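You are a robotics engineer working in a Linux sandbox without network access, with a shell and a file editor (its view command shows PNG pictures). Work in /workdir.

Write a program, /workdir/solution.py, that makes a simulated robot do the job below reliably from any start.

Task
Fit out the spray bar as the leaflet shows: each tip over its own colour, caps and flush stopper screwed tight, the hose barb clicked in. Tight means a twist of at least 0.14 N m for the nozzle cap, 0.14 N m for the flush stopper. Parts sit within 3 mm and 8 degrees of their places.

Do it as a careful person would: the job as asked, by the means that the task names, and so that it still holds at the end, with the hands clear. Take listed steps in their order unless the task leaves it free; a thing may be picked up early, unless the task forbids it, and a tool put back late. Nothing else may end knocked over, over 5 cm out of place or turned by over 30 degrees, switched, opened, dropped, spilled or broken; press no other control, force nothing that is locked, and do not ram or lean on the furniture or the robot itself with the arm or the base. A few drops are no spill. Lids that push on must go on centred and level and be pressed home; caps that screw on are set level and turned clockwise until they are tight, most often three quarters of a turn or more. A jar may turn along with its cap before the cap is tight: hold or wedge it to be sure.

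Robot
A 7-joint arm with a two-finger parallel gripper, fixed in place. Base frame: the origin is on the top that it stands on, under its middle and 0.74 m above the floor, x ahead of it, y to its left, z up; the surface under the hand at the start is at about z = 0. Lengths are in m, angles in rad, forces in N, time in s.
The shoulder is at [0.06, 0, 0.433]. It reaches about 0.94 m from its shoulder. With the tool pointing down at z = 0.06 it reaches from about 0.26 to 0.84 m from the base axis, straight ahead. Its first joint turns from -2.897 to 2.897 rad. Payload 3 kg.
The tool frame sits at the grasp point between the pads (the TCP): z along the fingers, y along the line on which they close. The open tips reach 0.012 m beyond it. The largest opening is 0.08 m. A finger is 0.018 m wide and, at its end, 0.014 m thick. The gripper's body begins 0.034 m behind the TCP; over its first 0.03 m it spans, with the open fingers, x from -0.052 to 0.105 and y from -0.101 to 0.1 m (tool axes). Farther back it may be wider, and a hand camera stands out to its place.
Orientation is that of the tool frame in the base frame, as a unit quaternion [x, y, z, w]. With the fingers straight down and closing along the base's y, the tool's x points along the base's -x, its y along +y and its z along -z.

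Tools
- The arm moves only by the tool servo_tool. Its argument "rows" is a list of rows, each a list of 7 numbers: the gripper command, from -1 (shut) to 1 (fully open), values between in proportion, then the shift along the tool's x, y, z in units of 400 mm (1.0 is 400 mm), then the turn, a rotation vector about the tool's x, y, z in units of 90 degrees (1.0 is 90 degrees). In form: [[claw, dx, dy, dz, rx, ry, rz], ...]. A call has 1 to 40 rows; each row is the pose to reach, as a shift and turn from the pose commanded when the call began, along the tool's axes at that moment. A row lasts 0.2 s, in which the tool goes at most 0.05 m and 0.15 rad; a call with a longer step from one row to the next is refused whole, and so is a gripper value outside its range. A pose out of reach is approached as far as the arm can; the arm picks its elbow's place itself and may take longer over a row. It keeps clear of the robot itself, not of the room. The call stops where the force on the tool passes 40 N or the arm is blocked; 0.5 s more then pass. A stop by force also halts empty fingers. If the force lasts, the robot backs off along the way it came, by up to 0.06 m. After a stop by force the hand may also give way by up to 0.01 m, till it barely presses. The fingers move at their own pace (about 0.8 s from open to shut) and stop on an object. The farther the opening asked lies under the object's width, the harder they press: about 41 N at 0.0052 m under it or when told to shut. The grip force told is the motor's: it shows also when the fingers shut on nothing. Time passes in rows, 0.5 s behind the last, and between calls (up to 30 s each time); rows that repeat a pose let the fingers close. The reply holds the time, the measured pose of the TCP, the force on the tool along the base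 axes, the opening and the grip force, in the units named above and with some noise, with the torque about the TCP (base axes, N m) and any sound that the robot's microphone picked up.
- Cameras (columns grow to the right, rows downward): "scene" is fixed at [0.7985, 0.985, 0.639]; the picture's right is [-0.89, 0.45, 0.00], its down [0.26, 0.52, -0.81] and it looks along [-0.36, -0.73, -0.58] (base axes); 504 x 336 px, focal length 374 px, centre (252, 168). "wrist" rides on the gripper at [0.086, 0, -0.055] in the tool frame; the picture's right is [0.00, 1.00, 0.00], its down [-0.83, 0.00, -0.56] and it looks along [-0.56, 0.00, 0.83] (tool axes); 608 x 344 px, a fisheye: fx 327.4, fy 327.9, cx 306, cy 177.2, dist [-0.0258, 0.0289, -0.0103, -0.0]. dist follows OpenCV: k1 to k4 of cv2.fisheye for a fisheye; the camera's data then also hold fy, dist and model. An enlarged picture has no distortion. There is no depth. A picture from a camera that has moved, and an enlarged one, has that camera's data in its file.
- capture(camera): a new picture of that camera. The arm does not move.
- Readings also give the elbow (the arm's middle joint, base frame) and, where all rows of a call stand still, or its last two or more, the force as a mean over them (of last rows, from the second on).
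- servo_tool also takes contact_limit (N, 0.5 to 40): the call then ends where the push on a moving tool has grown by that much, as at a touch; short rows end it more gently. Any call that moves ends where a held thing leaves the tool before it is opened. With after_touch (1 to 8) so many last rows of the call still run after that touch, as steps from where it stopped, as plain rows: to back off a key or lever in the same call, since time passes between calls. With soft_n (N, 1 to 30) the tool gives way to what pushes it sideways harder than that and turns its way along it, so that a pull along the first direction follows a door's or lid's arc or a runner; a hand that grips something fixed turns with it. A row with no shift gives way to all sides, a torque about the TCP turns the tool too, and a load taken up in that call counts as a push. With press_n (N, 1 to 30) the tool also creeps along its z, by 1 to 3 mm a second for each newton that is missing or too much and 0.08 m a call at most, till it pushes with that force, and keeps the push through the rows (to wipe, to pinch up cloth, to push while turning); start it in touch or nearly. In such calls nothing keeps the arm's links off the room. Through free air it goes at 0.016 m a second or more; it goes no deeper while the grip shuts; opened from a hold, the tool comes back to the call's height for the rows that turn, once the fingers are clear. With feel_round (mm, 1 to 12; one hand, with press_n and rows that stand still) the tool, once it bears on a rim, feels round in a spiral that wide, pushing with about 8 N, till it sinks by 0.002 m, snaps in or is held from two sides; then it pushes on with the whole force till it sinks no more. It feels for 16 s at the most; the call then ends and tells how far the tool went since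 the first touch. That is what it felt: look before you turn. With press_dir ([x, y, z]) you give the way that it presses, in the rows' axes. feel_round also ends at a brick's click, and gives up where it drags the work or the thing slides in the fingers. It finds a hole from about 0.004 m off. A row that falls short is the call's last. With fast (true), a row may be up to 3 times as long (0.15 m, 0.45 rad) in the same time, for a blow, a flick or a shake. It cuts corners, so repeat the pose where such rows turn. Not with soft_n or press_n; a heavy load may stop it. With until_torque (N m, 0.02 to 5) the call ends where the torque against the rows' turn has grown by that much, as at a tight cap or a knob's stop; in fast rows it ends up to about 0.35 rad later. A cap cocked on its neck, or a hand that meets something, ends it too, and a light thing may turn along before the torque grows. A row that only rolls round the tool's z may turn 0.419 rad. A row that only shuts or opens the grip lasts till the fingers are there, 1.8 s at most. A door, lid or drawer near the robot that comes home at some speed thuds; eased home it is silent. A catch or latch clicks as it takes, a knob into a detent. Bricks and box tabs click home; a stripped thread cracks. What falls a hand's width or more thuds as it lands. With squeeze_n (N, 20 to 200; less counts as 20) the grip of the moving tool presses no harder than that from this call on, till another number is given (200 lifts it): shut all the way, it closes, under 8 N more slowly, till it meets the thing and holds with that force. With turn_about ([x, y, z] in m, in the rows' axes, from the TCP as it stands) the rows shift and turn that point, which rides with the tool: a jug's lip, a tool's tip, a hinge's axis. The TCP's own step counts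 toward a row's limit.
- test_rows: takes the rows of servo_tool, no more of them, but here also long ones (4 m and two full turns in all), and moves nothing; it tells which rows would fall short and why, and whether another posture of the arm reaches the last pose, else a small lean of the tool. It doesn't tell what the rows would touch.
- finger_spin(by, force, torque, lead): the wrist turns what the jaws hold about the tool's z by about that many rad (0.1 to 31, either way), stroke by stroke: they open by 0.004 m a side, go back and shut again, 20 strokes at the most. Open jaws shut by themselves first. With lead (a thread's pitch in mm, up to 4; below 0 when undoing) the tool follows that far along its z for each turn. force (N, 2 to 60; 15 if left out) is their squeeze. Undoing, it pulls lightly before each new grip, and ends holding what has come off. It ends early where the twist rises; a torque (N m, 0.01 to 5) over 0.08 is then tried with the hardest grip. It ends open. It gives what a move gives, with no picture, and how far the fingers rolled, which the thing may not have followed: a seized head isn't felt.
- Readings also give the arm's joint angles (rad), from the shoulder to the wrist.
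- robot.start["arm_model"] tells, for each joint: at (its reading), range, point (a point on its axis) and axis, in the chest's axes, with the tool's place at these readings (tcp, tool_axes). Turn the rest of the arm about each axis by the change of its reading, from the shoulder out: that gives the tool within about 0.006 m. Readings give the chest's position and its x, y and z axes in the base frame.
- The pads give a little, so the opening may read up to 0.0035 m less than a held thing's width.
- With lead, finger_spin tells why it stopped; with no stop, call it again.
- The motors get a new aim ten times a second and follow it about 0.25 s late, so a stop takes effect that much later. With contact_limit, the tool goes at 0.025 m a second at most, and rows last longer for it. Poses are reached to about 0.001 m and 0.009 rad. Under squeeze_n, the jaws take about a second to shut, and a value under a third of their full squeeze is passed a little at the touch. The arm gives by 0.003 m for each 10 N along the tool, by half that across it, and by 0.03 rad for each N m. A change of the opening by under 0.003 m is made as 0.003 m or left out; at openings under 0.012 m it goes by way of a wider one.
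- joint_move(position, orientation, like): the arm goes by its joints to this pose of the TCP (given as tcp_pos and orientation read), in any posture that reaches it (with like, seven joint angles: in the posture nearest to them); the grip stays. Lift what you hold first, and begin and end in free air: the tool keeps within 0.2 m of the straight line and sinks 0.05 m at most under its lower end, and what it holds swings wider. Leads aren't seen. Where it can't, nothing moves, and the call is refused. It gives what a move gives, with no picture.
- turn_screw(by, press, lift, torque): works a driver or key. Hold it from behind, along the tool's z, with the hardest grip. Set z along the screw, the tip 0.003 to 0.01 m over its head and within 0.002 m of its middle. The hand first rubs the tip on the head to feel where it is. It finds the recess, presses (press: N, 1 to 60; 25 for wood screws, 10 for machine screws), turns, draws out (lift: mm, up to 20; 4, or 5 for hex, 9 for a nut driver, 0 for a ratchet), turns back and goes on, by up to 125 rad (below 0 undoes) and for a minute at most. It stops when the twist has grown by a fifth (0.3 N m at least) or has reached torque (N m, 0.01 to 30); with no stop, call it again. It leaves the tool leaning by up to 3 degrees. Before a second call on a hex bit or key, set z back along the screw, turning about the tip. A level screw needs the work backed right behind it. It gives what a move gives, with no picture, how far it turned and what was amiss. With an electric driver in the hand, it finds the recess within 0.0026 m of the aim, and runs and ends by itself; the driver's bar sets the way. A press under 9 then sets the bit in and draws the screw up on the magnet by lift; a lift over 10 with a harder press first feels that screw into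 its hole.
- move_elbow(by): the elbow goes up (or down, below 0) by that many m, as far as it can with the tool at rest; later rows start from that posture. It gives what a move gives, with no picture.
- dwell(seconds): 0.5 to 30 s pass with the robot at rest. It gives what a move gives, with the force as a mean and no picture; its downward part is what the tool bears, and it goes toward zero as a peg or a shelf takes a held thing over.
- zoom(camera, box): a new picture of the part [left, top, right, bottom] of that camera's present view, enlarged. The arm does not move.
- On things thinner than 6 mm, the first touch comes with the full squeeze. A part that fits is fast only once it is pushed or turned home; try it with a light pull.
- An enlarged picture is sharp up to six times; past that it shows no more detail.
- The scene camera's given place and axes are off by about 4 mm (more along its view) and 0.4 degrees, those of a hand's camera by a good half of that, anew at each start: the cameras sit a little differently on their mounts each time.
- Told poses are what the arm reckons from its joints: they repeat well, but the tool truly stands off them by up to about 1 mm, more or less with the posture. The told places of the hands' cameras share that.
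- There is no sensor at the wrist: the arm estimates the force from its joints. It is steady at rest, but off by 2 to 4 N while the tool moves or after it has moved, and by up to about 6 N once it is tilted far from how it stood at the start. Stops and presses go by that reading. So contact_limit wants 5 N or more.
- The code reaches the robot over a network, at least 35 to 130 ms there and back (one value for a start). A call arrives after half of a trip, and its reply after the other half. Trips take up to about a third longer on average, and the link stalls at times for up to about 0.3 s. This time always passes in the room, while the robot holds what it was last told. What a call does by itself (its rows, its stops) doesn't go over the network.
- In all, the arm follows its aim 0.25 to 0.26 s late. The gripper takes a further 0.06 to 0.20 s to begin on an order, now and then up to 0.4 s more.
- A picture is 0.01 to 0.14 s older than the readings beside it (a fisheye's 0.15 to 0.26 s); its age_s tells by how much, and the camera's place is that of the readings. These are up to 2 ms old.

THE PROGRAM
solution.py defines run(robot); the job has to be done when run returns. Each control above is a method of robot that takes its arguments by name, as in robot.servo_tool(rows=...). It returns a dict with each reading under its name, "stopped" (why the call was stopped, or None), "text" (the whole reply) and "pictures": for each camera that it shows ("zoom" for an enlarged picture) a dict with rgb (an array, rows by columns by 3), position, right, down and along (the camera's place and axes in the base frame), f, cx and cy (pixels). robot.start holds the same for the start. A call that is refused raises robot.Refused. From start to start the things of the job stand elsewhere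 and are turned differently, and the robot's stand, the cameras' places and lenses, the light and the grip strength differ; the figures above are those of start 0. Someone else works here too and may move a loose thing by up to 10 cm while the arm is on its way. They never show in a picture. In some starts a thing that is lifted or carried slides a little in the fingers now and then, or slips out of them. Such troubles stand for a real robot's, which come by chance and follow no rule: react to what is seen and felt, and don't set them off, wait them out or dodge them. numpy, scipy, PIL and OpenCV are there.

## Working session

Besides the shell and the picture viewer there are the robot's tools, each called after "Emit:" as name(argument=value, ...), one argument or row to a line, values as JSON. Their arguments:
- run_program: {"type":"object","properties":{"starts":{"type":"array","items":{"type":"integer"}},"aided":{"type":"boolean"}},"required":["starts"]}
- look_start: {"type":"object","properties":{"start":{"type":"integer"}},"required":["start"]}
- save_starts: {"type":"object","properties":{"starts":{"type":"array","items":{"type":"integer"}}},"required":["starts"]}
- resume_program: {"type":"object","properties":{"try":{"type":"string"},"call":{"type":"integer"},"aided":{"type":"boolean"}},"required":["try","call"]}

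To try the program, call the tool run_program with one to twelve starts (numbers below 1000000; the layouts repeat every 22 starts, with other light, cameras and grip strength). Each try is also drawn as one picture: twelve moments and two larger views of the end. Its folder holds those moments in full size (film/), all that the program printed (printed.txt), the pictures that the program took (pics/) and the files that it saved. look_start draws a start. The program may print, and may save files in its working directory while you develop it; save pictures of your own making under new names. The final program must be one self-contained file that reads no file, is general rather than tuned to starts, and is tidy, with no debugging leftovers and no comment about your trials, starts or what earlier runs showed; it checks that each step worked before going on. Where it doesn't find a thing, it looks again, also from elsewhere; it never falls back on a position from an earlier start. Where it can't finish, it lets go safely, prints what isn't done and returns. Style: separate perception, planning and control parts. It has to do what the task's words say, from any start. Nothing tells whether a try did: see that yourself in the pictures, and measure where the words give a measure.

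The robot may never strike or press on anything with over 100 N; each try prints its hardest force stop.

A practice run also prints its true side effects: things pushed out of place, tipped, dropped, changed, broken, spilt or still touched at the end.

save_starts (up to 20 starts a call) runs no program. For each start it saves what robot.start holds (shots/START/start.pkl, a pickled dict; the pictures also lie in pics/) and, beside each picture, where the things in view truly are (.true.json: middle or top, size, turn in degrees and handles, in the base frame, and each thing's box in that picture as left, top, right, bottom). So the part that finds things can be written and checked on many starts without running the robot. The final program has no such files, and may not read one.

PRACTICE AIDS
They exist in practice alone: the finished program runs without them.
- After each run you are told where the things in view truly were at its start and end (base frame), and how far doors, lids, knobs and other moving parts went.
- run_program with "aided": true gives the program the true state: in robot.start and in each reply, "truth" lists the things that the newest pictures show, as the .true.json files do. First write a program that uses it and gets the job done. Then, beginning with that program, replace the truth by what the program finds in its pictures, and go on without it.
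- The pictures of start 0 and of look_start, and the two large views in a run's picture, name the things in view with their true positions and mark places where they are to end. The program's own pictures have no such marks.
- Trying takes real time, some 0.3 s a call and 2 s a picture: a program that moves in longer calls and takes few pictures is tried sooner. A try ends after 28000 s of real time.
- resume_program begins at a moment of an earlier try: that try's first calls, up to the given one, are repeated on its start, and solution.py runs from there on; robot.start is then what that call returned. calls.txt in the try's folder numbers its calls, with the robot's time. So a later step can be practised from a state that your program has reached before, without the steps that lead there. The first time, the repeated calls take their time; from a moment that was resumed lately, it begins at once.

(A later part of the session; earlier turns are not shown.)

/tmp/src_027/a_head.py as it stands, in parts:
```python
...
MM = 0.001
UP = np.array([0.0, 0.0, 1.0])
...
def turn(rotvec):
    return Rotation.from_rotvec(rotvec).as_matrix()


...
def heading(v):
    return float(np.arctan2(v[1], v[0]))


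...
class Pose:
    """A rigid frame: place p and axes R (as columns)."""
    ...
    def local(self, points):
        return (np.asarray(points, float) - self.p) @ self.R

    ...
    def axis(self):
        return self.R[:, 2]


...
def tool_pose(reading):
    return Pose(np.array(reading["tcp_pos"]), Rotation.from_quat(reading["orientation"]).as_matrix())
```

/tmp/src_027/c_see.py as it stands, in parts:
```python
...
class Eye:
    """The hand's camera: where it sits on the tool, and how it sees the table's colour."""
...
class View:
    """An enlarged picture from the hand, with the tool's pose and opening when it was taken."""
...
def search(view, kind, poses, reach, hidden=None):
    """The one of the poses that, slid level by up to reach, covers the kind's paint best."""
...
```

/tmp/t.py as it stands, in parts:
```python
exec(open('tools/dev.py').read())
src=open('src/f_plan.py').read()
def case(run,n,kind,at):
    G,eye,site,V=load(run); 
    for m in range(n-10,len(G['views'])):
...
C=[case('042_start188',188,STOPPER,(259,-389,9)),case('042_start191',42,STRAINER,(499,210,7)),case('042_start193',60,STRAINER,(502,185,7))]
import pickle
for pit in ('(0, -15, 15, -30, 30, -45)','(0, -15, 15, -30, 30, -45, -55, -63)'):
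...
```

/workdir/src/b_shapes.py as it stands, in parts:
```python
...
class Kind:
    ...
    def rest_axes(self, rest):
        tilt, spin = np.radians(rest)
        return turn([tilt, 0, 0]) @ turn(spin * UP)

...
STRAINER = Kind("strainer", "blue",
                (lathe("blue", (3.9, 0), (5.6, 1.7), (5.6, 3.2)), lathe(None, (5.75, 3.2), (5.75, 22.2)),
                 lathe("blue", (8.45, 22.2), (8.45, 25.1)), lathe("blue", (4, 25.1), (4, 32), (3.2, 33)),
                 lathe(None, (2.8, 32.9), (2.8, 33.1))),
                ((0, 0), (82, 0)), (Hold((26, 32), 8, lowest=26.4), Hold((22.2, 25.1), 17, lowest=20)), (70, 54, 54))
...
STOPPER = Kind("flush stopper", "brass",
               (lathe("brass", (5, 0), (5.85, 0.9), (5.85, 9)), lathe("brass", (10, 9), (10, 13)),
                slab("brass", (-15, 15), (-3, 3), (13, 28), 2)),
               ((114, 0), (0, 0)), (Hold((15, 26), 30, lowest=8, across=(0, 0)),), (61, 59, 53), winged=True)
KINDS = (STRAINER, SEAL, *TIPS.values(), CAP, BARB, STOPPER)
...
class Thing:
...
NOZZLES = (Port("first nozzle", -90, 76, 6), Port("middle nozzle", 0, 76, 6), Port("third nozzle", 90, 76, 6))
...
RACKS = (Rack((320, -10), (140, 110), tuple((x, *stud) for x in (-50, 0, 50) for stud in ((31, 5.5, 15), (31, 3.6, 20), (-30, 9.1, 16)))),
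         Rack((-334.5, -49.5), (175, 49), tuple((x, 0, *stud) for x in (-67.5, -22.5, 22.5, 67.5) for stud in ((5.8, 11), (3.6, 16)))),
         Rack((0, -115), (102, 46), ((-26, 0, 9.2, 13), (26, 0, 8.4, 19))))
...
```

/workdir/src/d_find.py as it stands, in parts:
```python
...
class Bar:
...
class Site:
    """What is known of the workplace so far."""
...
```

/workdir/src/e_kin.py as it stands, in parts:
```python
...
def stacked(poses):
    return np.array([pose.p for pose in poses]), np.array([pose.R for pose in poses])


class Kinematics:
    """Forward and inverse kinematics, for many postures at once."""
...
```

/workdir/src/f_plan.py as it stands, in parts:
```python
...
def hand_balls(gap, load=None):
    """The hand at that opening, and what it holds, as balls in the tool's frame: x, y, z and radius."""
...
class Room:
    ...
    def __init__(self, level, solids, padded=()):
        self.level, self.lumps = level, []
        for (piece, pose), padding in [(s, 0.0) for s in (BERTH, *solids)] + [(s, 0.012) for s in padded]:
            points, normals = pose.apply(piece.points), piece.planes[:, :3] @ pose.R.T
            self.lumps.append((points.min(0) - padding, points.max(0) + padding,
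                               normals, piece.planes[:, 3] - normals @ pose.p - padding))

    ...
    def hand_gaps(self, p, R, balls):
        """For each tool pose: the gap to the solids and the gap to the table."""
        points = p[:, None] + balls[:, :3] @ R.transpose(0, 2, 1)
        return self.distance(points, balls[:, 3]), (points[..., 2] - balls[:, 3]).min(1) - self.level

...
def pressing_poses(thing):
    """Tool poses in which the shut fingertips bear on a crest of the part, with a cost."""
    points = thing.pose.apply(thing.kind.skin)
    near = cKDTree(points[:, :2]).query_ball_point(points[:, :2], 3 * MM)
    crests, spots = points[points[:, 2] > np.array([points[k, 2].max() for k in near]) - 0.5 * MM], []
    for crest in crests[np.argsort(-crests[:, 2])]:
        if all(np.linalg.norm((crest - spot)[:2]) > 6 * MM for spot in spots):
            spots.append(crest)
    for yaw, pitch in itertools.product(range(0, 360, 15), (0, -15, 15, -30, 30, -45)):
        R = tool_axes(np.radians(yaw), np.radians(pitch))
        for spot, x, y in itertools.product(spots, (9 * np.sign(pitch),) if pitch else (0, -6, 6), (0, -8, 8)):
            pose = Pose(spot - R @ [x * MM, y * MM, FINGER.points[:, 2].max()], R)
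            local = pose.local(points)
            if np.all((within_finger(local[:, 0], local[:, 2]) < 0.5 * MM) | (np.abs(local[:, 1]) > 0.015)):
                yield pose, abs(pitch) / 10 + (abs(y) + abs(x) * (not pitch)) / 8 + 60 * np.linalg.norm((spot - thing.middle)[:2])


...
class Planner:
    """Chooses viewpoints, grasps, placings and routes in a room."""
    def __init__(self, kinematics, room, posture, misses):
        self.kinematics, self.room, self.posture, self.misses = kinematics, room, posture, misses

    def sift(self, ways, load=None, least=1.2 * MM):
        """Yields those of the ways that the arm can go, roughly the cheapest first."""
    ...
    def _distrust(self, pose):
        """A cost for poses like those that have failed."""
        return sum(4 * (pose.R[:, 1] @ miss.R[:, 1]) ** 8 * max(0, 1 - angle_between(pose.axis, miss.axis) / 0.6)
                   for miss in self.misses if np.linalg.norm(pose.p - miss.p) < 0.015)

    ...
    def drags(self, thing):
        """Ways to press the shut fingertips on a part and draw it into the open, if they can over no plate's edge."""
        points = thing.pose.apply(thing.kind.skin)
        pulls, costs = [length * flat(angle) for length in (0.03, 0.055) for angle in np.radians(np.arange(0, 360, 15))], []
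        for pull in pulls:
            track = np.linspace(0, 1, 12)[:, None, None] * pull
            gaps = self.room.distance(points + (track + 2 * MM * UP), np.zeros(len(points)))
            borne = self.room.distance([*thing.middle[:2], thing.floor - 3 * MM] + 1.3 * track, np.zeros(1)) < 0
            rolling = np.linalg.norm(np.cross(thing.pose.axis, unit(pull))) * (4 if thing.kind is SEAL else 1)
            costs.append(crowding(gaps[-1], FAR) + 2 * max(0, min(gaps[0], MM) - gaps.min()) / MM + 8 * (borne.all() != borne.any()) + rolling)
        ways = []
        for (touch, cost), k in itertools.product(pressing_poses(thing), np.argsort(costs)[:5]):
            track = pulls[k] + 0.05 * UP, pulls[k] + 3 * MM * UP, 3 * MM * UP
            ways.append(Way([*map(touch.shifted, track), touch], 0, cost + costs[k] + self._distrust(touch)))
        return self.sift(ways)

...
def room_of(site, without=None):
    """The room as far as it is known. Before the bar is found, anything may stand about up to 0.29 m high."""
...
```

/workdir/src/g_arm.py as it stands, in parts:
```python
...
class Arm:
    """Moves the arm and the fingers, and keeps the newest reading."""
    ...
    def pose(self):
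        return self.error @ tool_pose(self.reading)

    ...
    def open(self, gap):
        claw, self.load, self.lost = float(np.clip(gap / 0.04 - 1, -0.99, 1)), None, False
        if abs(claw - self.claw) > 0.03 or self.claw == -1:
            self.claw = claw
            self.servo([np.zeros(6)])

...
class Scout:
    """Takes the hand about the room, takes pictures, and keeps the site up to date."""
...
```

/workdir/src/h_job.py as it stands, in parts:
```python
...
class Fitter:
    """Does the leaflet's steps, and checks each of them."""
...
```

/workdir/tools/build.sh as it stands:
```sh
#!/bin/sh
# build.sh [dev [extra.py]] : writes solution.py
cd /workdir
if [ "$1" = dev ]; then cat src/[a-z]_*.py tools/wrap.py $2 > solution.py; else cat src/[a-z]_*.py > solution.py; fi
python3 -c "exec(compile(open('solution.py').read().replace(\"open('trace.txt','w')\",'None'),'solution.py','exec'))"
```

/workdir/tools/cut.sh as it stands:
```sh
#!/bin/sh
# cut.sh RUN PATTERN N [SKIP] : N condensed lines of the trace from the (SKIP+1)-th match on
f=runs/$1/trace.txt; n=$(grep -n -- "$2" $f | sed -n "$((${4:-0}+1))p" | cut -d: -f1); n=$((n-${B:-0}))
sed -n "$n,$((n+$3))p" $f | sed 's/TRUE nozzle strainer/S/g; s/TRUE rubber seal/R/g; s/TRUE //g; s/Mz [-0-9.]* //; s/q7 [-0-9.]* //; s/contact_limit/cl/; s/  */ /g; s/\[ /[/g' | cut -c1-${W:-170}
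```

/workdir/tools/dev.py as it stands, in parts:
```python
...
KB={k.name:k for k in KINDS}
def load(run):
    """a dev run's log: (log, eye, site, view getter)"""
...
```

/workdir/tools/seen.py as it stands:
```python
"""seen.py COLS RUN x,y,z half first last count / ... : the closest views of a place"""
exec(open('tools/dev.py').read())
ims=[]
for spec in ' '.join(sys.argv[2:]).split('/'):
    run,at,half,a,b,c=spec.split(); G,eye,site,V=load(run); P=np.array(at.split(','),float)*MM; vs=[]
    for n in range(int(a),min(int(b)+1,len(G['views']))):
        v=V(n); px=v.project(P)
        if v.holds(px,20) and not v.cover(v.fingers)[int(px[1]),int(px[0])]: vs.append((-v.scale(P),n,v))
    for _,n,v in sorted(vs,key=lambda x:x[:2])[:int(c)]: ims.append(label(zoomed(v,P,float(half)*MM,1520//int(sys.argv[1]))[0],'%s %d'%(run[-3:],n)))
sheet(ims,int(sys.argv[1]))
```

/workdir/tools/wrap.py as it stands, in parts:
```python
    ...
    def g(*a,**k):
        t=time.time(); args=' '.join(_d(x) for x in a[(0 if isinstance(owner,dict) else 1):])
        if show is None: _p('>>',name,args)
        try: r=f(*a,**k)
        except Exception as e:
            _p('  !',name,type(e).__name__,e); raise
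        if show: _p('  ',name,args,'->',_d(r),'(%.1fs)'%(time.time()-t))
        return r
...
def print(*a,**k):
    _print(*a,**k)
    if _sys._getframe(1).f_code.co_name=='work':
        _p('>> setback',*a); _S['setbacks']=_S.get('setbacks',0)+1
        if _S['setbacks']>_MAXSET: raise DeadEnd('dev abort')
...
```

```bash
cd /workdir && export PYTHONPATH=$PYTHONPATH:. && sed -n '296,313p' runs/042_start191/trace.txt | cut -c1-150 | grep -E "view|exam"; sed -n '350,370p' runs/042_start193/trace.txt | cut -c1-150 | grep -E "view|exam"; cat > /tmp/t0.py <<'EOF'
exec(open('tools/dev.py').read())
def case(run,kind,at):
    G,eye,site,V=load(run); 
    for m in range(20,len(G['views'])):
        c=[Thing(KB[k],Pose(p,R),mm) for k,p,R,mm in G['views'][m]['loose'] if KB[k] is kind]
        c=[t for t in c if np.linalg.norm(t.middle-np.array(at)*MM)<0.0015]
        if c: break
    V(m); t=min(site.loose,key=lambda t:np.linalg.norm(t.middle-c[0].middle))
    return site,t,Planner(Kinematics(G['start']),room_of(site,t),G['views'][m]['q'],[])
EOF
python3 - <<'EOF'
s=open('/tmp/t.py').read()
s=open('/tmp/t0.py').read()+"src=open('src/f_plan.py').read()\nC=[case('042_start188',STOPPER,(259.4,-389,8.6)),case('042_start191',STRAINER,(499,210.3,7.2)),case('042_start193',STRAINER,(502.3,184.9,7.6))]\n"+s[s.index('import pickle'):]
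open('/tmp/t.py','w').write(s)
EOF
python3 /tmp/t.py
```

```text
     #145 view 38
   take_in <view 38> strainer -> None (1.9s)
     #148 view 39
     #152 view 40
   take_in <view 39> -> None (0.5s)
   take_in <view 40> -> None (0.2s)
   examine <strainer [498.3 210.6   8. ] fl0.4 tilt82 yaw158 m0.78> -> <strainer [498.6 210.3   7.2] fl-0.4 tilt82 yaw162 m0.77> (15.1s)
     #170 view 51
   take_in <view 51> strainer -> None (1.8s)
     #173 view 52 TRUE nozzle strainer [0.502, 0.185, 0.008] tilt82 yaw172.0 z[-0.005, 0.021]
     #177 view 53
   take_in <view 52> -> None (1.4s)
   take_in <view 53> -> None (0.7s)
   examine <strainer [502.7 184.4   8.5] fl0.9 tilt82 yaw-95 m0.74> -> <strainer [502.3 184.9   7.6] fl-0.0 tilt82 yaw-95 m0.72> (15.7s)Traceback (most recent call last):
  File "/tmp/t.py", line 11, in <module>
    C=[case('042_start188',STOPPER,(259.4,-389,8.6)),case('042_start191',STRAINER,(499,210.3,7.2)),case('042_start193',STRAINER,(502.3,184.9,7.6))]
       ~~~~^^^^^^^^^^^^^^^^^^^^^^^^^^^^^^^^^^^^^^^^^
  File "/tmp/t.py", line 8, in case
    V(m); t=min(site.loose,key=lambda t:np.linalg.norm(t.middle-c[0].middle))
            ~~~^^^^^^^^^^^^^^^^^^^^^^^^^^^^^^^^^^^^^^^^^^^^^^^^^^^^^^^^^^^^^^
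  File "/tmp/t.py", line 8, in <lambda>
    V(m); t=min(site.loose,key=lambda t:np.linalg.norm(t.middle-c[0].middle))
                                                                ~^^^
IndexError: list index out of range
```

```bash
cd /workdir && export PYTHONPATH=$PYTHONPATH:. && cat > tools/case.py <<'EOF'
exec(open('tools/dev.py').read())
def case(run,n,kind,at,tilt,yaw):
    """site at view n with a part lying as the trace tells (middle in mm, tilt, yaw)"""
    G,eye,site,V=load(run); V(n); at=np.array(at)*MM
    rest=min(kind.rests,key=lambda r:abs(r[0]-tilt)); R=kind.rest_axes(rest)
    R=turn((np.radians(yaw)-heading(R[:,2] if 20<tilt<160 else R[:,0]))*UP)@R
    t=Thing(kind,Pose(at-R@kind.centre,R)); site.loose=[x for x in site.loose if np.linalg.norm(x.middle-at)>0.02]+[t]
    return site,t,Planner(Kinematics(G['start']),room_of(site,t),G['views'][n]['q'],[])
EOF
python3 - <<'EOF'
s=open('/tmp/t.py').read()
s="exec(open('tools/case.py').read())\nsrc=open('src/f_plan.py').read()\nC=[case('042_start188',187,STOPPER,(259.4,-389,8.6),114,-36),case('042_start191',40,STRAINER,(499,210.3,7.2),82,162),case('042_start193',53,STRAINER,(502.3,184.9,7.6),82,-95)]\n"+s[s.index('import pickle'):]
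open('/tmp/t.py','w').write(s)
EOF
python3 /tmp/t.py
```

```text
flush stopper [-42.  24.   9.] axis [ 0.9   0.14 -0.41] 6s
    tcp [-43.  39.  26.] pitch -45 yaw 90 pull [ 0. 55.  0.] c6.5
    tcp [-44.  39.  26.] pitch -45 yaw 105 pull [-14.  53.   0.] c6.6
    tcp [-43.  39.  26.] pitch -45 yaw 75 pull [ 0. 55.  0.] c6.6
    tcp [-50.  41.  26.] pitch -45 yaw 75 pull [ 0. 55.  0.] c7.5
strainer [152.  11.   8.] axis [-0.45  0.88  0.14] 3s
strainer [36. -9.  8.] axis [-0.76 -0.64  0.14] 4s
flush stopper [-42.  24.   9.] axis [ 0.9   0.14 -0.41] 7s
    tcp [-43.  39.  26.] pitch -45 yaw 90 pull [ 0. 55.  0.] c6.5
    tcp [-44.  39.  26.] pitch -45 yaw 105 pull [-14.  53.   0.] c6.6
    tcp [-43.  39.  26.] pitch -45 yaw 75 pull [ 0. 55.  0.] c6.6
    tcp [-43.  42.  26.] pitch -55 yaw 90 pull [ 0. 55.  0.] c7.5
strainer [152.  11.   8.] axis [-0.45  0.88  0.14] 4s
strainer [36. -9.  8.] axis [-0.76 -0.64  0.14] 5s
```

```bash
cd /workdir && cat > tools/drags.py <<'EOF'
import re,sys,glob,numpy as np
for f in sorted(sum((glob.glob('runs/%s*/trace.txt'%r) for r in sys.argv[1:]),[])):
    L=open(f).read().split('\n')
    for i,l in enumerate(L):
        m=re.match(r'>> drag <([a-z ]+) \[([^\]]*)\] fl\S+ tilt(\d+) yaw(\S+)',l)
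        if not m: continue
        a=np.array(m[2].split(),float); way=F=None
        for x in L[i+1:i+70]:
            if 'go generator' in x and not way: way=re.search(r'pitch\S+',x)
            if 'Setback no free' in x and not way: break
            if "'contact_limit': 18" in x: F=re.search(r'F \[[^\]]*\]',x)[0]+(' STOP' if 'stopped' in x else '')
            e=re.search(r'examine.*-> <%s \[([^\]]*)\] fl\S+ tilt(\d+)'%m[1],x)
            if e: print(f[5:17],i,m[1],'tilt',m[3],'->',e[2],way and way[0],F,'moved %.0f'%np.linalg.norm(np.array(e[1].split(),float)-a)); break
EOF
python3 tools/drags.py 03 04 | awk '{k=$1 $3 $4; c[k]++; if(c[k]<4) print}'
```

```text
039_start142 620 seal tilt 0 -> 0 pitch-30 F [-1.2, -1.6, 6.5] STOP moved 19
039_start142 671 seal tilt 0 -> 0 pitch-30 F [1.8, -0.9, 0.2] moved 14
039_start142 696 seal tilt 0 -> 0 pitch30 F [1.2, 1.0, 0.8] moved 8
042_start187 550 seal tilt 90 -> 0 pitch-0 F [1.0, -0.2, 1.1] moved 11
042_start188 821 purple tip tilt 101 -> 101 pitch-0 F [4.2, -1.7, 6.6] moved 30
042_start188 1504 flush stopper tilt 114 -> 114 pitch-45 F [-1.2, -1.6, -0.3] moved 2
042_start188 1551 flush stopper tilt 114 -> 114 pitch-45 F [-1.1, -2.1, 0.2] moved 1
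042_start188 1595 flush stopper tilt 114 -> 114 pitch-45 F [-1.1, -1.5, -1.4] moved 1
042_start195 406 strainer tilt 82 -> 82 pitch-0 F [0.6, -0.7, -0.6] moved 10
042_start197 504 seal tilt 90 -> 0 pitch-0 F [1.9, -0.9, -0.2] moved 11
```

```bash
cd /workdir && export PYTHONPATH=$PYTHONPATH:. && cat > /tmp/e.py <<'EOF'
from tools.ed import sub
sub('f_plan.py','(0, -15, 15, -30, 30, -45)):','(0, -15, 15, -30, 30, -45, -57)):',' + 60 * np.linalg.norm((spot - thing.middle)[:2])',' + 250 * np.linalg.norm((spot - thing.middle)[:2])')
EOF
python3 /tmp/e.py; cat > /tmp/t.py <<'EOF'
exec(open('tools/case.py').read())
C=[case('042_start188',187,STOPPER,(259.4,-389,8.6),114,-36),case('042_start191',40,STRAINER,(499,210.3,7.2),82,162),case('042_start193',53,STRAINER,(502.3,184.9,7.6),82,-95)]
for site,t,pl in C:
    t0=time.time(); W=list(itertools.islice(pl.drags(t),4))
    print(t.kind.name,np.round(site.bar.pose.local(t.middle)*1000),'axis',np.round(t.pose.axis@site.bar.pose.R,2),'%.0fs'%(time.time()-t0))
    for w in W:
        R=w.poses[-1].R; print('    tcp',np.round(site.bar.pose.local(w.poses[-1].p)*1000),'pitch %.0f'%-np.degrees(np.arcsin(R[2,0])),'yaw %.0f'%np.degrees(heading(np.cross(R[:,1],UP)@site.bar.pose.R)),'pull',np.round((w.poses[1].p-w.poses[2].p)@site.bar.pose.R*1000),'c%.1f'%w.cost)
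    P=list(pressing_poses(t)); g,h=pl.room.hand_gaps(*stacked([p for p,c in P]),hand_balls(0))
    for k in np.argsort(-np.minimum(g,h+0.003))[:3]:
        R=P[k][0].R; print('      best gap %.1f h %.1f'%(g[k]*1000,h[k]*1000),np.round(site.bar.pose.local(P[k][0].p)*1000),'pitch %.0f'%-np.degrees(np.arcsin(R[2,0])),'yaw %.0f'%np.degrees(heading(np.cross(R[:,1],UP)@site.bar.pose.R)))
EOF
python3 /tmp/t.py
```

```text
flush stopper [-42.  24.   9.] axis [ 0.9   0.14 -0.41] 6s
    tcp [-42.  29.  34.] pitch -57 yaw 90 pull [ 0. 55.  0.] c8.2
    tcp [-43.  39.  26.] pitch -45 yaw 90 pull [ 0. 55.  0.] c9.0
    tcp [-44.  39.  26.] pitch -45 yaw 105 pull [-14.  53.   0.] c9.1
    tcp [-43.  39.  26.] pitch -45 yaw 75 pull [ 0. 55.  0.] c9.1
      best gap 8.7 h 10.9 [-43.  39.  26.] pitch -45 yaw 90
      best gap 7.9 h 10.9 [-44.  39.  26.] pitch -45 yaw 105
      best gap 7.0 h 10.9 [-50.  41.  26.] pitch -45 yaw 75
strainer [152.  11.   8.] axis [-0.45  0.88  0.14] 4s
    tcp [141.  33.  28.] pitch -57 yaw 60 pull [14. 53.  0.] c13.3
      best gap 1.3 h 6.0 [141.  33.  28.] pitch -57 yaw 60
      best gap 0.2 h 6.0 [151.  32.  28.] pitch -57 yaw 105
      best gap -0.4 h 6.0 [139.  32.  28.] pitch -57 yaw 75
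strainer [36. -9.  8.] axis [-0.76 -0.64  0.14] 5s
      best gap -1.5 h 6.0 [ 33. -24.  28.] pitch -57 yaw -90
      best gap -2.6 h 6.0 [ 31. -26.  28.] pitch -57 yaw -105
      best gap -2.6 h 6.0 [ 18. -26.  28.] pitch -57 yaw -75
```

```bash
cd /workdir && export PYTHONPATH=$PYTHONPATH:. && cat > /tmp/e.py <<'EOF'
from tools.ed import sub
sub('f_plan.py','(0, -15, 15, -30, 30, -45, -57)):','(0, -15, 15, -30, 30, -45, -55, -63)):','''cost + costs[k] + self._distrust(touch)))
        return self.sift(ways)''','''cost + costs[k] + self._distrust(touch)))
        return self.sift(ways, least=0)''')
EOF
python3 /tmp/e.py; python3 /tmp/t.py
```

```text
flush stopper [-42.  24.   9.] axis [ 0.9   0.14 -0.41] 8s
    tcp [-42.  31.  34.] pitch -63 yaw 90 pull [ 0. 55.  0.] c8.2
    tcp [-42.  29.  34.] pitch -55 yaw 90 pull [ 0. 55.  0.] c8.3
    tcp [-42.  26.  35.] pitch -45 yaw 90 pull [ 0. 55.  0.] c8.8
    tcp [-43.  39.  26.] pitch -45 yaw 90 pull [ 0. 55.  0.] c9.0
      best gap 9.9 h 5.8 [-43.  42.  26.] pitch -55 yaw 90
      best gap 8.8 h 5.8 [-50.  44.  26.] pitch -55 yaw 75
      best gap 8.7 h 10.9 [-43.  39.  26.] pitch -45 yaw 90
strainer [152.  11.   8.] axis [-0.45  0.88  0.14] 4s
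    tcp [140.  33.  28.] pitch -55 yaw 60 pull [14. 53.  0.] c13.2
    tcp [151.  32.  28.] pitch -55 yaw 105 pull [14. 53.  0.] c13.9
      best gap 2.3 h -1.5 [141.  35.  27.] pitch -63 yaw 60
      best gap 1.2 h -1.5 [139.  33.  27.] pitch -63 yaw 75
      best gap 1.1 h 8.5 [140.  33.  28.] pitch -55 yaw 60
strainer [36. -9.  8.] axis [-0.76 -0.64  0.14] 6s
      best gap -0.5 h -1.5 [ 33. -26.  27.] pitch -63 yaw -90
      best gap -1.8 h 8.5 [ 33. -24.  28.] pitch -55 yaw -90
      best gap -2.8 h 8.5 [ 31. -26.  28.] pitch -55 yaw -105
```

```bash
cd /workdir && export PYTHONPATH=$PYTHONPATH:. && python3 - <<'EOF'
from tools.ed import sub
sub('f_plan.py','-45, -55, -63)):','-45, -57)):')
EOF
cat > tools/resume.py <<'EOF'
"""resume.py RUN VIEW [STEPS] : builds a dev solution that goes on from that view of that run; prints the call number"""
import sys,os,pickle
run,n=sys.argv[1],int(sys.argv[2]); steps=int(sys.argv[3]) if len(sys.argv)>3 else 99
open('/tmp/res.py','w').write('''
_RUN,_N,_STEPS=%r,%d,%d
def _init(self,robot):
    G=_pk.load(open('/workdir/runs/%%s/log.pkl'%%_RUN,'rb')); KB={k.name:k for k in KINDS}
    self.robot,self.arm,self.eye,self.site=robot,Arm.__new__(Arm),Eye(G['start']),Site()
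    st=robot.start; robot.start=G['start']; self.arm.__init__(robot); robot.start=st
    self.arm.reading=robot.dwell(seconds=0.5); self.arm._aim=tool_pose(self.arm.reading); self.arm.claw=float(np.clip(self.arm.gap/0.04-1,-0.99,1))
    self.eye.table=G['table']; self.eye.mount=Pose(*G['mount']); self.arm.offsets=G['joints']; site=self.site
    site.bar=Bar(Pose(*G['bar']),dict(zip(NOZZLES,('yellow','purple','green')))); site.leaflet=G['leaflet'] and Pose(*G['leaflet'])
    site.racks={k:Pose(*p) for k,p in zip(RACKS,G['racks']) if p}
    site.loose,site.fitted=([Thing(KB[k],Pose(p,R),m) for k,p,R,m in G['views'][_N][x]] for x in('loose','fitted'))
    W=[l for l in G['views'][:12] if l['f']<700][-3:]
    self.surveys=[View(dict(rgb=cv2.imdecode(l['jpg'],1),f=l['f'],cx=l['c'][0],cy=l['c'][1]),Pose(*l['tool']),l['gap'],self.eye) for l in W]
Scout.__init__=_init; Scout.explore=lambda self:None
_left1=Fitter.steps_left; _todo=[]
def _left(self):
    if not _todo: _todo.extend(_left1(self)[:_STEPS])
    return [s for s in _left1(self) if s in _todo]
Fitter.steps_left=_left
'''%(run,n,steps))
os.system('tools/build.sh dev /tmp/res.py')
print('call',pickle.load(open('runs/%s/log.pkl'%run,'rb'))['views'][n]['call'])
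EOF
python3 tools/resume.py 042_start191 38 1; sed -n '143,147p' runs/042_start191/calls.txt | cut -c1-100
```

```text
call 145
143 285.6 s joint_move
144 286.0 s zoom
145 291.4 s joint_move
146 293.0 s servo_tool
147 293.3 s zoom
```

Emit:
resume_program(
  try="runs/042_start191",
  call=144,
  aided=true,
)

```text
start 191: the program ran to its end; ended at 696 s after 141 calls; force stops 0; side effects: none; picture: runs/043_start191/film.png
truly, at the start (base frame, m): nozzle strainer middle [0.644, 0.207, 0.017], turned 57.0 degrees; rubber seal middle [0.647, 0.371, 0.017], turned -135.0 degrees; green nozzle tip middle [0.373, -0.084, 0.008], turned -111.0 degrees; nozzle strainer middle [0.573, 0.219, 0.017], turned -59.0 degrees; rubber seal middle [0.612, 0.336, 0.017], turned -135.0 degrees; purple nozzle tip middle [0.294, -0.248, 0.008], turned 134.0 degrees; nozzle strainer middle [0.746, 0.407, 0.017], turned 5.0 degrees; rubber seal middle [0.576, 0.3, 0.017], turned -135.0 degrees; yellow nozzle tip middle [0.42, 0.055, 0.008], turned -92.0 degrees; nozzle cap middle [0.24, 0.157, 0.01], turned -11.0 degrees; nozzle cap middle [0.173, -0.277, 0.01], turned -80.0 degrees; nozzle cap middle [0.315, -0.105, 0.01], turned 104.0 degrees; hose barb middle [0.427, 0.373, 0.009], turned -82.0 degrees; flush stopper middle [0.363, 0.168, 0.008], turned 168.0 degrees; leaflet middle [0.576, -0.083, 0.133], turned -136.0 degrees
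truly, at the end (base frame, m): nozzle strainer middle [0.336, 0.032, 0.071], turned 98.0 degrees; rubber seal middle [0.647, 0.371, 0.017], turned -135.0 degrees; green nozzle tip middle [0.373, -0.084, 0.008], turned -111.0 degrees; nozzle strainer middle [0.501, 0.214, 0.008], turned -78.0 degrees; rubber seal middle [0.612, 0.336, 0.017], turned -135.0 degrees; purple nozzle tip middle [0.294, -0.248, 0.008], turned 134.0 degrees; nozzle strainer middle [0.4, 0.095, 0.071], turned 173.0 degrees; rubber seal middle [0.576, 0.3, 0.017], turned -135.0 degrees; yellow nozzle tip middle [0.42, 0.055, 0.008], turned -92.0 degrees; nozzle cap middle [0.24, 0.157, 0.01], turned -11.0 degrees; nozzle cap middle [0.173, -0.277, 0.01], turned -80.0 degrees; nozzle cap middle [0.315, -0.105, 0.01], turned 104.0 degrees; hose barb middle [0.427, 0.373, 0.009], turned -82.0 degrees; flush stopper middle [0.363, 0.168, 0.008], turned 168.0 degrees; leaflet middle [0.576, -0.083, 0.133], turned -136.0 degrees
strainer, third nozzle: no free way leads there
strainer, third nozzle: no free way leads there
strainer, third nozzle: no free way leads there
strainer, third nozzle: no free way leads there
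strainer, third nozzle: no free way leads there
strainer, third nozzle: no free way leads there
strainer, third nozzle: no free way leads there
strainer, third nozzle: no free way leads there
strainer, third nozzle: no free way leads there
strainer, third nozzle: no free way leads there
strainer, third nozzle: no free way leads there
strainer, third nozzle: no free way leads there
strainer, third nozzle: no free way leads there
Giving up: dev abort
Not done: strainer (third nozzle)
real 716 s views 37
```

```bash
cd /workdir && export PYTHONPATH=$PYTHONPATH:. && W=200 tools/cut.sh 043_start191 ">> drag" 16; grep -E "^>> drag|examine" runs/043_start191/trace.txt | cut -c1-150 | head -5;  python3 tools/seen.py 4 043_start191 499,210,7 45 0 9 4
```

```text
>> drag <strainer [498.2 210.1 7.2] fl-0.4 tilt82 yaw162 m0.76> generator
 #10 servo 1 t311 [501.5 212.7 94.1] F [-2.2, -2.4, 0.4] gap 0.0 (6.9s)
 #11 servo 2 t312 [500.7 212.4 134.1] F [-1.9, -1.2, -0.5] gap 0.0 (1.3s)
 steer dq [-0. -0.11 0.01 0.03 0.03 0.08 -0.02] qoff 0.01 
 #12 servo 16 t316 [447.1 265.7 77.3] F [-3.3, -0.9, -0.5] gap 0.0 (3.0s)
 steer dq [0.65 0.35 -0.22 -0.34 -0.67 0.64 -0.52] qoff 0.14 
 go generator -> <way [475. 218.1 27.7] c13.6 pitch-57 yaw105 n4 gap0> (13.8s)
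 #14 servo 29 {'cl': 7} t323 [474.2 219.5 30.7] F [-5.8, 3.4, -1.1] gap 0.0 (4.6s)
 feel_along [[447.5 265.7 77.7] [447.5 265.7 30.7] [475. 218.1 30.7]] 0.0030 -> 0.0000 (4.6s)
 #15 servo 10 {'cl': 5} t325 [474.1 219.4 31. ] F [-3.1, 1.3, -1.4] gap 0.0 ['stopped in row 8: the force on the tool changed by as much as was asked; the commanded pose now lies on the ro'] (1.5s)
 feel_along [[475. 218.1 30.7] [475. 218.1 23.7]] -> 0.0071 (1.5s)
 #16 servo 1 t325 [474.3 219.5 29.3] F [-3.1, 0.8, 0.9] gap 0.0 (0.7s)
 #17 servo 28 {'cl': 18} t332 [446.6 267.4 28.7] F [-2.5, -2.2, -0.8] gap 0.0 (4.5s)
 #18 servo 1 t332 [447.3 265.2 30.9] F [-2.9, 0.3, -0.8] gap 0.0 (1.1s)
 #19 servo 4 t334 [447.1 265.4 78.5] F [-3.5, -0.1, -2.1] gap 0.0 (1.2s)
 #20 servo 4 t335 [445.7 264.9 172.9] F [-1.4, -1.2, -2.0] gap 0.0 (1.3s)
 steer dq [0. -0.23 0.01 0.11 0.05 0.08 -0.09] qoff 0.02 
   examine <strainer [497.4 210.1   8.1] fl0.5 tilt82 yaw159 m0.75> -> <strainer [498.2 210.1   7.2] fl-0.4 tilt82 yaw162 m0.76> (15.2s)
>> drag <strainer [498.2 210.1   7.2] fl-0.4 tilt82 yaw162 m0.76> generator
   examine <strainer [470.7 257.7   7.2] fl-0.4 tilt82 yaw162 m1.00> -> None (6.2s)
   examine <strainer [499.  209.7   9.3] fl1.6 tilt82 yaw160 m0.71> -> <strainer [498.6 210.7   7.2] fl-0.4 tilt82 yaw162 m0.78> (15.9s)
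>> drag <strainer [498.6 210.7   7.2] fl-0.4 tilt82 yaw162 m0.78> generatorTraceback (most recent call last):
  File "/workdir/tools/seen.py", line 5, in <module>
    run,at,half,a,b,c=spec.split(); G,eye,site,V=load(run); P=np.array(at.split(','),float)*MM; vs=[]
                                                 ~~~~^^^^^
  File "<string>", line 55, in load
  File "src/c_see.py", line 32, in __init__
    picture = start["pictures"]["wrist"]
              ~~~~~~~~~~~~~~~~~^^^^^^^^^
KeyError: 'wrist'
```

View /tmp/m.png

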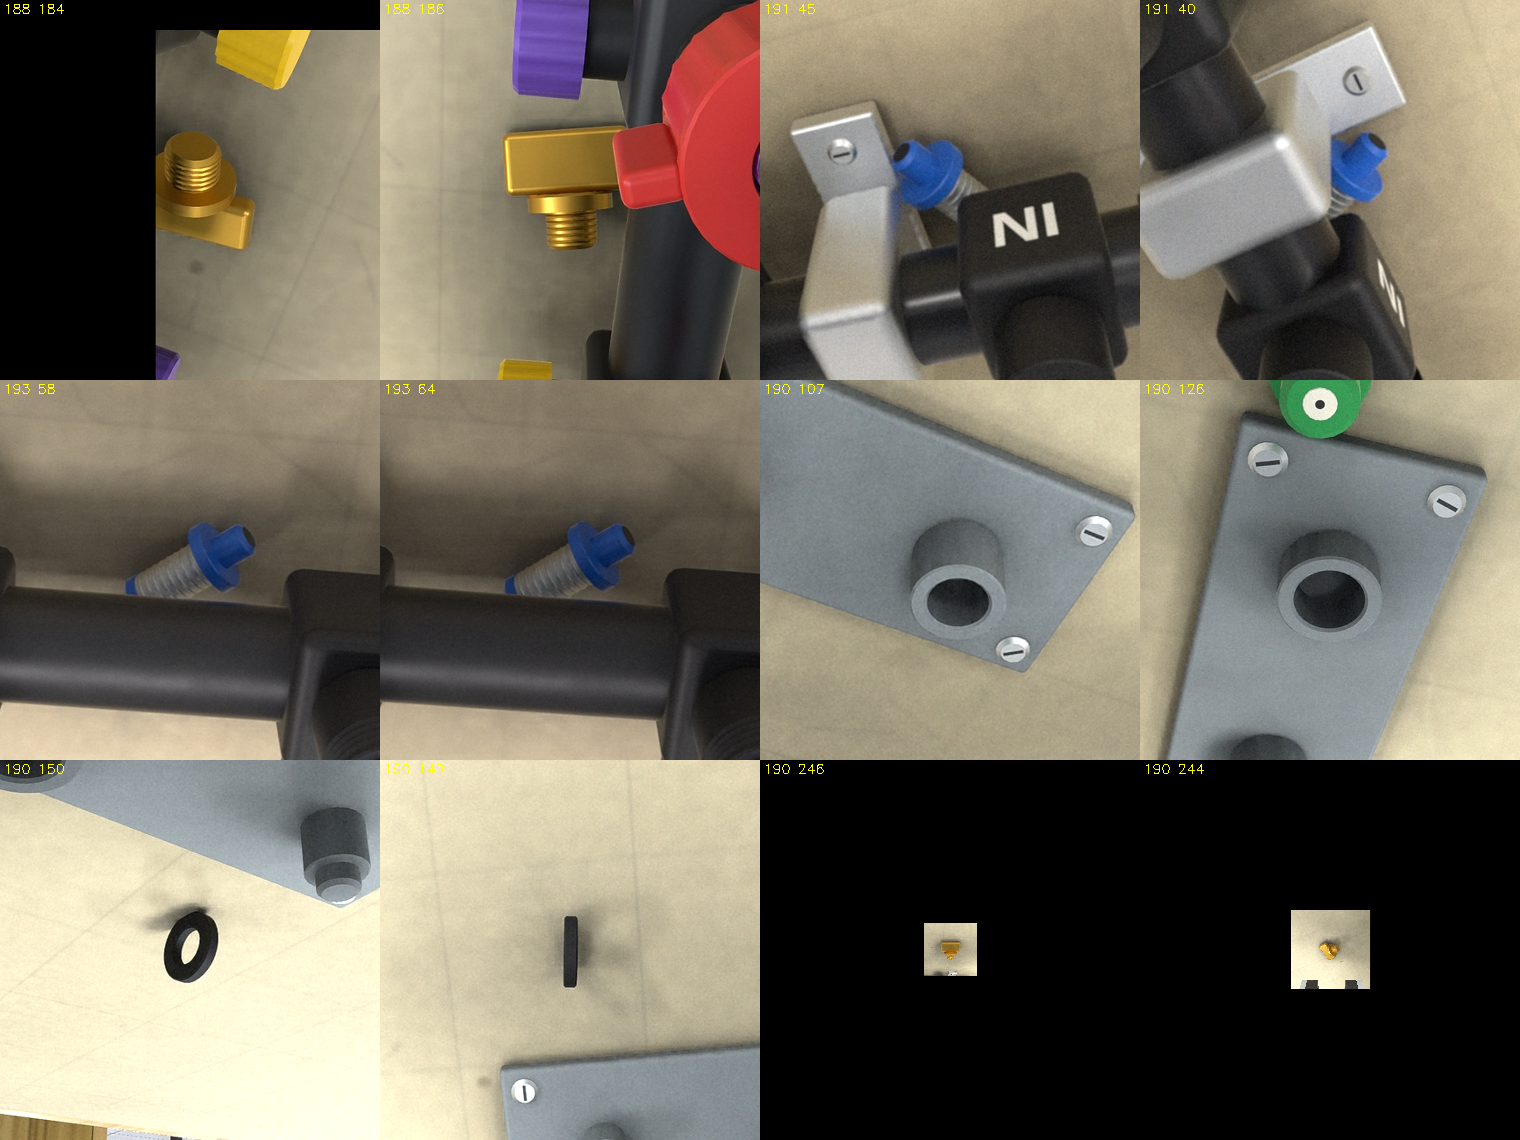

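```bash
cd /workdir && export PYTHONPATH=$PYTHONPATH:. && python3 - <<'EOF'
from tools.ed import sub
sub('f_plan.py','''self._distrust(touch)))
        return self.sift(ways, least=0)''','''self._distrust(touch)))
        return self.sift(ways)''')
s=open('tools/resume.py').read().replace("robot.start=G['start']; self.arm.__init__(robot); robot.start=st","robot.start=G['start']; self.arm.__init__(robot); robot.r.start=G['start']")
open('tools/resume.py','w').write(s)
EOF
grep -n -m1 ">> drag <flush" runs/042_start188/trace.txt; awk 'NR>1470 && NR<1506 && / view /' runs/042_start188/trace.txt | cut -c1-40
```

```text
1505:>> drag <flush stopper [ 259.1 -385.2    8.6] fl-0.1 tilt114 yaw-36 m0.89> generator
     #783 view 173 TRUE hose barb [0.391
     #786 view 174
     #790 view 175
```

```bash
cd /workdir && export PYTHONPATH=$PYTHONPATH:. && python3 tools/resume.py 042_start188 173 1; grep -n zoom runs/042_start188/calls.txt | sed -n '174p'; sed -n 1470,1500p runs/042_start188/trace.txt | grep -E "^>>" | cut -c1-100
```

```text
call 783
783:783 1511.5 s zoom
>> check_seat <hose barb [ 391.  -554.2   70.9] fl47.9 tilt0 yaw0 m1.00>
>> do flush stopper FLUSH
```

```bash
cd /workdir && export PYTHONPATH=$PYTHONPATH:. && python3 tools/resume.py 042_start188 174 1; grep zoom runs/042_start188/calls.txt | sed -n '175p'
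```

```text
call 786
786 1517.2 s zoom
```

Emit:
resume_program(
  try="runs/042_start188",
  call=786,
  aided=true,
)

```text
start 188: the program ran to its end; ended at 2269 s after 287 calls; force stops 0; side effects: none; picture: runs/044_start188/film.png
truly, at the start (base frame, m): nozzle strainer middle [0.474, -0.673, 0.022], turned -43.0 degrees; rubber seal middle [0.548, -0.682, 0.017], turned 135.0 degrees; green nozzle tip middle [0.088, -0.23, 0.008], turned 28.0 degrees; nozzle strainer middle [0.303, -0.576, 0.017], turned -64.0 degrees; rubber seal middle [0.513, -0.647, 0.017], turned 135.0 degrees; purple nozzle tip middle [-0.122, -0.252, 0.008], turned 100.0 degrees; nozzle strainer middle [0.546, -0.46, 0.017], turned -143.0 degrees; rubber seal middle [0.478, -0.611, 0.017], turned 135.0 degrees; yellow nozzle tip middle [0.098, -0.277, 0.008], turned 47.0 degrees; nozzle cap middle [0.251, -0.224, 0.01], turned 170.0 degrees; nozzle cap middle [0.142, -0.39, 0.01], turned -38.0 degrees; nozzle cap middle [-0.009, -0.332, 0.01], turned 118.0 degrees; hose barb middle [0.256, -0.468, 0.009], turned -79.0 degrees; flush stopper middle [0.259, -0.384, 0.008], turned 53.0 degrees; orange nozzle tip middle [0.016, -0.249, 0.019], turned 135.0 degrees
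truly, at the end (base frame, m): green nozzle tip middle [0.336, -0.498, 0.09], turned 134.0 degrees; purple nozzle tip middle [0.273, -0.435, 0.09], turned -124.0 degrees; yellow nozzle tip middle [0.209, -0.371, 0.09], turned 125.0 degrees; nozzle cap middle [0.272, -0.435, 0.078], turned -118.0 degrees; nozzle cap middle [0.336, -0.498, 0.078], turned -45.0 degrees; nozzle cap middle [0.209, -0.371, 0.078], turned 135.0 degrees; hose barb middle [0.391, -0.554, 0.071], turned -105.0 degrees; flush stopper middle [0.154, -0.316, 0.067], turned 120.0 degrees; orange nozzle tip middle [0.016, -0.249, 0.019], turned 135.0 degrees; leaflet middle [0.149, -0.748, 0.133], turned 133.0 degrees
flush stopper, FLUSH: it can't be taken so that it fits
flush stopper, FLUSH: it can't be taken so that it fits
flush stopper, FLUSH: stopped on the way: stopped in row 18: the held thing left the tool; the commanded pose is now the measured one
flush stopper, FLUSH: it doesn't sit right
The spray bar is fitted out.
real 2142 s views 50
```

```bash
cd /workdir && export PYTHONPATH=$PYTHONPATH:. && python3 tools/drags.py 044; grep -E "^>> (drag|pick|lay|put|setback|screw)" runs/044_start188/trace.txt | cut -c1-120 | tail -12; echo; for r in runs/*_start{12,56,122,100,144}; do [ -f $r/trace.txt ] && echo $r && grep -A9 -E "^>> (drag|pick) <flush" $r/trace.txt | grep -E "^>>|go " | cut -c1-120; done 2>/dev/null | tail -20
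```

```text
044_start188 24 flush stopper tilt 114 -> 114 pitch-57 F [-2.0, -2.7, -0.4] moved 4
044_start188 69 flush stopper tilt 114 -> 114 pitch-45 F [-1.2, -1.8, -1.0] moved 1
044_start188 113 flush stopper tilt 114 -> 114 pitch-0 None moved 0
044_start188 137 flush stopper tilt 114 -> 114 pitch-45 F [-1.4, -3.7, 0.1] moved 3
044_start188 180 flush stopper tilt 114 -> 114 pitch-0 F [-0.8, -1.2, 0.6] moved 0
044_start188 218 flush stopper tilt 114 -> 114 pitch-45 F [-0.4, -3.0, -2.1] moved 4
044_start188 261 flush stopper tilt 114 -> 114 pitch30 F [-2.5, -3.8, 7.3] moved 55
>> drag <flush stopper [ 264.2 -390.2    8.6] fl-0.1 tilt114 yaw-35 m0.95> generator
>> drag <flush stopper [ 267.8 -391.3    8.6] fl-0.1 tilt114 yaw-35 m0.95> generator
>> pick <flush stopper [ 314.9 -363.6    8.6] fl-0.1 tilt114 yaw-34 m0.94> chain
>> lay_down [ 153.2 -316.8   58.9]
>> setback flush stopper, FLUSH: it can't be taken so that it fits
>> pick <flush stopper [ 351.9 -315.4    8.6] fl-0.1 tilt114 yaw0 m0.94> chain
>> put [ 153.2 -316.8   58.9] FLUSH
>> setback flush stopper, FLUSH: stopped on the way: stopped in row 18: the held thing left the tool; the commanded pose
>> setback flush stopper, FLUSH: it doesn't sit right
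>> pick <flush stopper [ 238.3 -181.5    8.7] fl-0.1 tilt114 yaw118 m0.95> chain
>> put [ 153.2 -316.8   58.9] FLUSH
>> screw_down <flush stopper [ 153.2 -316.8   72.9] fl58.9 tilt0 yaw119 m1.00> FLUSH

runs/027_start122
>> drag <flush stopper [ 259.1 -385.     8.8] fl0.0 tilt114 yaw-37 m0.86> generator
   go generator -> <way [ 258.5 -379.    34. ] c5.0 pitch-30 yaw45 n4 gap0> (24.3s)
>> drag <flush stopper [ 259.  -385.     8.8] fl0.1 tilt114 yaw-37 m0.91> generator
   go generator -> <way [ 257.1 -377.5   33.7] c7.4 pitch15 yaw-135 n4 gap0> (20.2s)
>> pick <flush stopper [ 289.7 -374.7    8.7] fl0.0 tilt114 yaw-21 m0.93> chain
   go chain -> <way [ 288.9 -369.7   23.5] c3.6 pitch-0 yaw39 n2 gap31> (7.7s)
>> pick <flush stopper [ 293.  -381.7    8.7] fl0.1 tilt114 yaw-51 m0.92> chain
   go chain -> <way [ 296.4 -378.    14.6] c4.9 pitch-46 yaw39 n3 gap40> (7.9s)
>> pick <flush stopper [ 352.8 -315.7    8.8] fl0.1 tilt114 yaw-89 m0.97> chain
   go chain -> <way [ 352.9 -324.    15. ] c4.2 pitch24 yaw91 n2 gap42> (11.6s)
runs/024_start100
>> drag <flush stopper [ 258.7 -384.6    8.3] fl-0.4 tilt114 yaw-37 m0.91> generator
   go generator -> <way [ 258.  -378.5   33.6] c2.7 pitch-30 yaw45 n4 gap0> (8.9s)
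>> drag <flush stopper [ 259.2 -385.3    8.3] fl-0.4 tilt114 yaw-37 m0.86> generator
   go generator -> <way [ 260.9 -376.8   32. ] c3.2 pitch-0 yaw135 n4 gap0> (7.1s)
>> pick <flush stopper [ 304.7 -370.4    8.3] fl-0.4 tilt115 yaw-34 m0.93> chain
   go chain -> <way [ 290.9 -359.5   23.1] c2.6 pitch-0 yaw-44 n2 gap24> (4.4s)
>> pick <flush stopper [ 353.5 -313.6    8.3] fl-0.4 tilt114 yaw5 m0.96> chain
   go chain -> <way [ 361.7 -312.9   14.5] c3.9 pitch24 yaw-175 n2 gap42> (8.5s)
```

```bash
cd /workdir && for r in 044_start188 027_start122 024_start100; do echo $r; grep -A22 "^>> drag" runs/$r/trace.txt | grep -E "^>> drag|go generator -> <way .* gap0|servo (10|[0-9]+) \{'contact_limit': (5|18)|servo 1  t" | sed 's/Mz [-0-9.]* //; s/q7.*//; s/contact_limit/cl/; s/  */ /g; s/\[ /[/g; s/gap 0.0//' | awk '/^>> drag/{n=0} /go gen/{n=1;print;next} n>0&&n<4{n++; if(n==2 && $0 !~ /cl/) n=1; else print}' | cut -c1-110; done
```

```text
044_start188
 go generator -> <way [262.2 -381.3 34.1] c7.7 pitch-57 yaw45 n4 gap0> (21.2s)
 #18 servo 10 {'cl': 5} t1572 [261.6 -381.1 33.5] F [-1.9, -2.3, 3.2]  
 #19 servo 1 t1573 [261.6 -381.6 33.2] F [-2.1, -2.3, 7.3]  
 #20 servo 28 {'cl': 18} t1579 [309.5 -353.9 30.8] F [-2.0, -2.7, -0.4]  
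 go generator -> <way [263.8 -385.5 35. ] c9.5 pitch-45 yaw45 n4 gap0> (19.7s)
 #41 servo 10 {'cl': 5} t1638 [264.5 -384.8 34.6] F [0.7, -2.2, 1.3]  
 #42 servo 1 t1639 [264.5 -385.3 34.2] F [-0.3, -1.0, 7.0]  
 #43 servo 28 {'cl': 18} t1645 [311.6 -357.3 32.6] F [-1.2, -1.8, -1.0]  
 go generator -> <way [265.6 -381. 31.8] c7.4 pitch-0 yaw-45 n4 gap0> (16.7s)
 go generator -> <way [273.6 -375.6 26.2] c9.1 pitch-45 yaw45 n4 gap0> (22.7s)
 #76 servo 10 {'cl': 5} t1747 [274.1 -375.7 25.8] F [-0.2, -0.3, 1.7]  
 #77 servo 1 t1748 [274.2 -375.3 25.3] F [-0.5, 1.2, 5.9]  
 #78 servo 28 {'cl': 18} t1754 [321.5 -347.9 23.7] F [-1.4, -3.7, 0.1]  
 go generator -> <way [265.3 -380.1 32.3] c9.3 pitch-0 yaw-45 n4 gap0> (19.4s)
 #95 servo 10 {'cl': 5} t1809 [266.5 -378. 34.7] F [3.2, 2.8, 0.1]  
 #96 servo 1 t1810 [266.6 -378.6 33.6] F [2.6, 3.9, 2.8]  
 #97 servo 28 {'cl': 18} t1816 [304.4 -340.9 33.2] F [-0.8, -1.2, 0.6]  
 go generator -> <way [272.5 -371.5 26.1] c11.0 pitch-45 yaw15 n4 gap0> (21.2s)
 #116 servo 10 {'cl': 5} t1874 [272.9 -370.9 26.4] F [0.3, -1.9, 2.0]  
 #117 servo 1 t1874 [273. -371. 26.4] F [-1.1, -0.4, 8.1]  
 #118 servo 28 {'cl': 18} t1881 [320.5 -343. 24.9] F [-0.4, -3.0, -2.1]  
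 go generator -> <way [266.4 -392.1 35.1] c9.4 pitch30 yaw-135 n4 gap0> (16.6s)
 #137 servo 10 {'cl': 5} t1934 [266.1 -390.6 34.7] F [1.0, -1.9, 0.1]  
 #138 servo 1 t1935 [266.2 -390.6 34.4] F [0.4, -1.4, 4.7]  
 #139 servo 28 {'cl': 18} t1941 [313.2 -363.7 34.3] F [-2.5, -3.8, 7.3]  
027_start122
 go generator -> <way [258.5 -379. 34. ] c5.0 pitch-30 yaw45 n4 gap0> (24.3s)
 #445 servo 10 {'cl': 5} t882 [258.6 -378.2 33.2] F [-0.7, 1.9, 1.6]  
 #446 servo 1 t883 [259. -378.4 32.4] F [-1.2, 1.6, 5.2]  
 #447 servo 28 {'cl': 18} t889 [297.7 -339.6 30.6] F [-0.3, -1.4, 0.8]  
 go generator -> <way [257.1 -377.5 33.7] c7.4 pitch15 yaw-135 n4 gap0> (20.2s)
 #464 servo 10 {'cl': 5} t942 [256.9 -377.2 31.1] F [0.3, 0.6, 2.1]  
 #465 servo 1 t943 [256.9 -377.3 30.6] F [-0.8, 1.4, 6.6]  
 #466 servo 28 {'cl': 18} t949 [284.9 -329.7 29. ] F [-0.8, -1.7, 1.2]  
024_start100
 go generator -> <way [258. -378.5 33.6] c2.7 pitch-30 yaw45 n4 gap0> (8.9s)
 #59 servo 4 {'cl': 5} t128 [258.7 -377.8 36.4] F [0.7, 1.4, 1.1]  
 #60 servo 7 {'cl': 5} t130 [258.4 -379.1 33.5] F [-0.3, 0.7, 2.2]  
 #66 servo 1 t142 [302.1 -343.3 94.2] F [-0.2, 2.6, 0.3] gap 80.0 
 go generator -> <way [260.9 -376.8 32. ] c3.2 pitch-0 yaw135 n4 gap0> (7.1s)
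 #79 servo 4 {'cl': 5} t174 [261.1 -376.7 34.8] F [0.6, 2.1, 1.9]  
 #80 servo 7 {'cl': 5} t176 [260.7 -376.9 31.7] F [-0.3, 1.3, 3.0]  
 #82 servo 1 t183 [300.9 -338.2 32.9] F [-0.3, 0.8, 0.1]  
```

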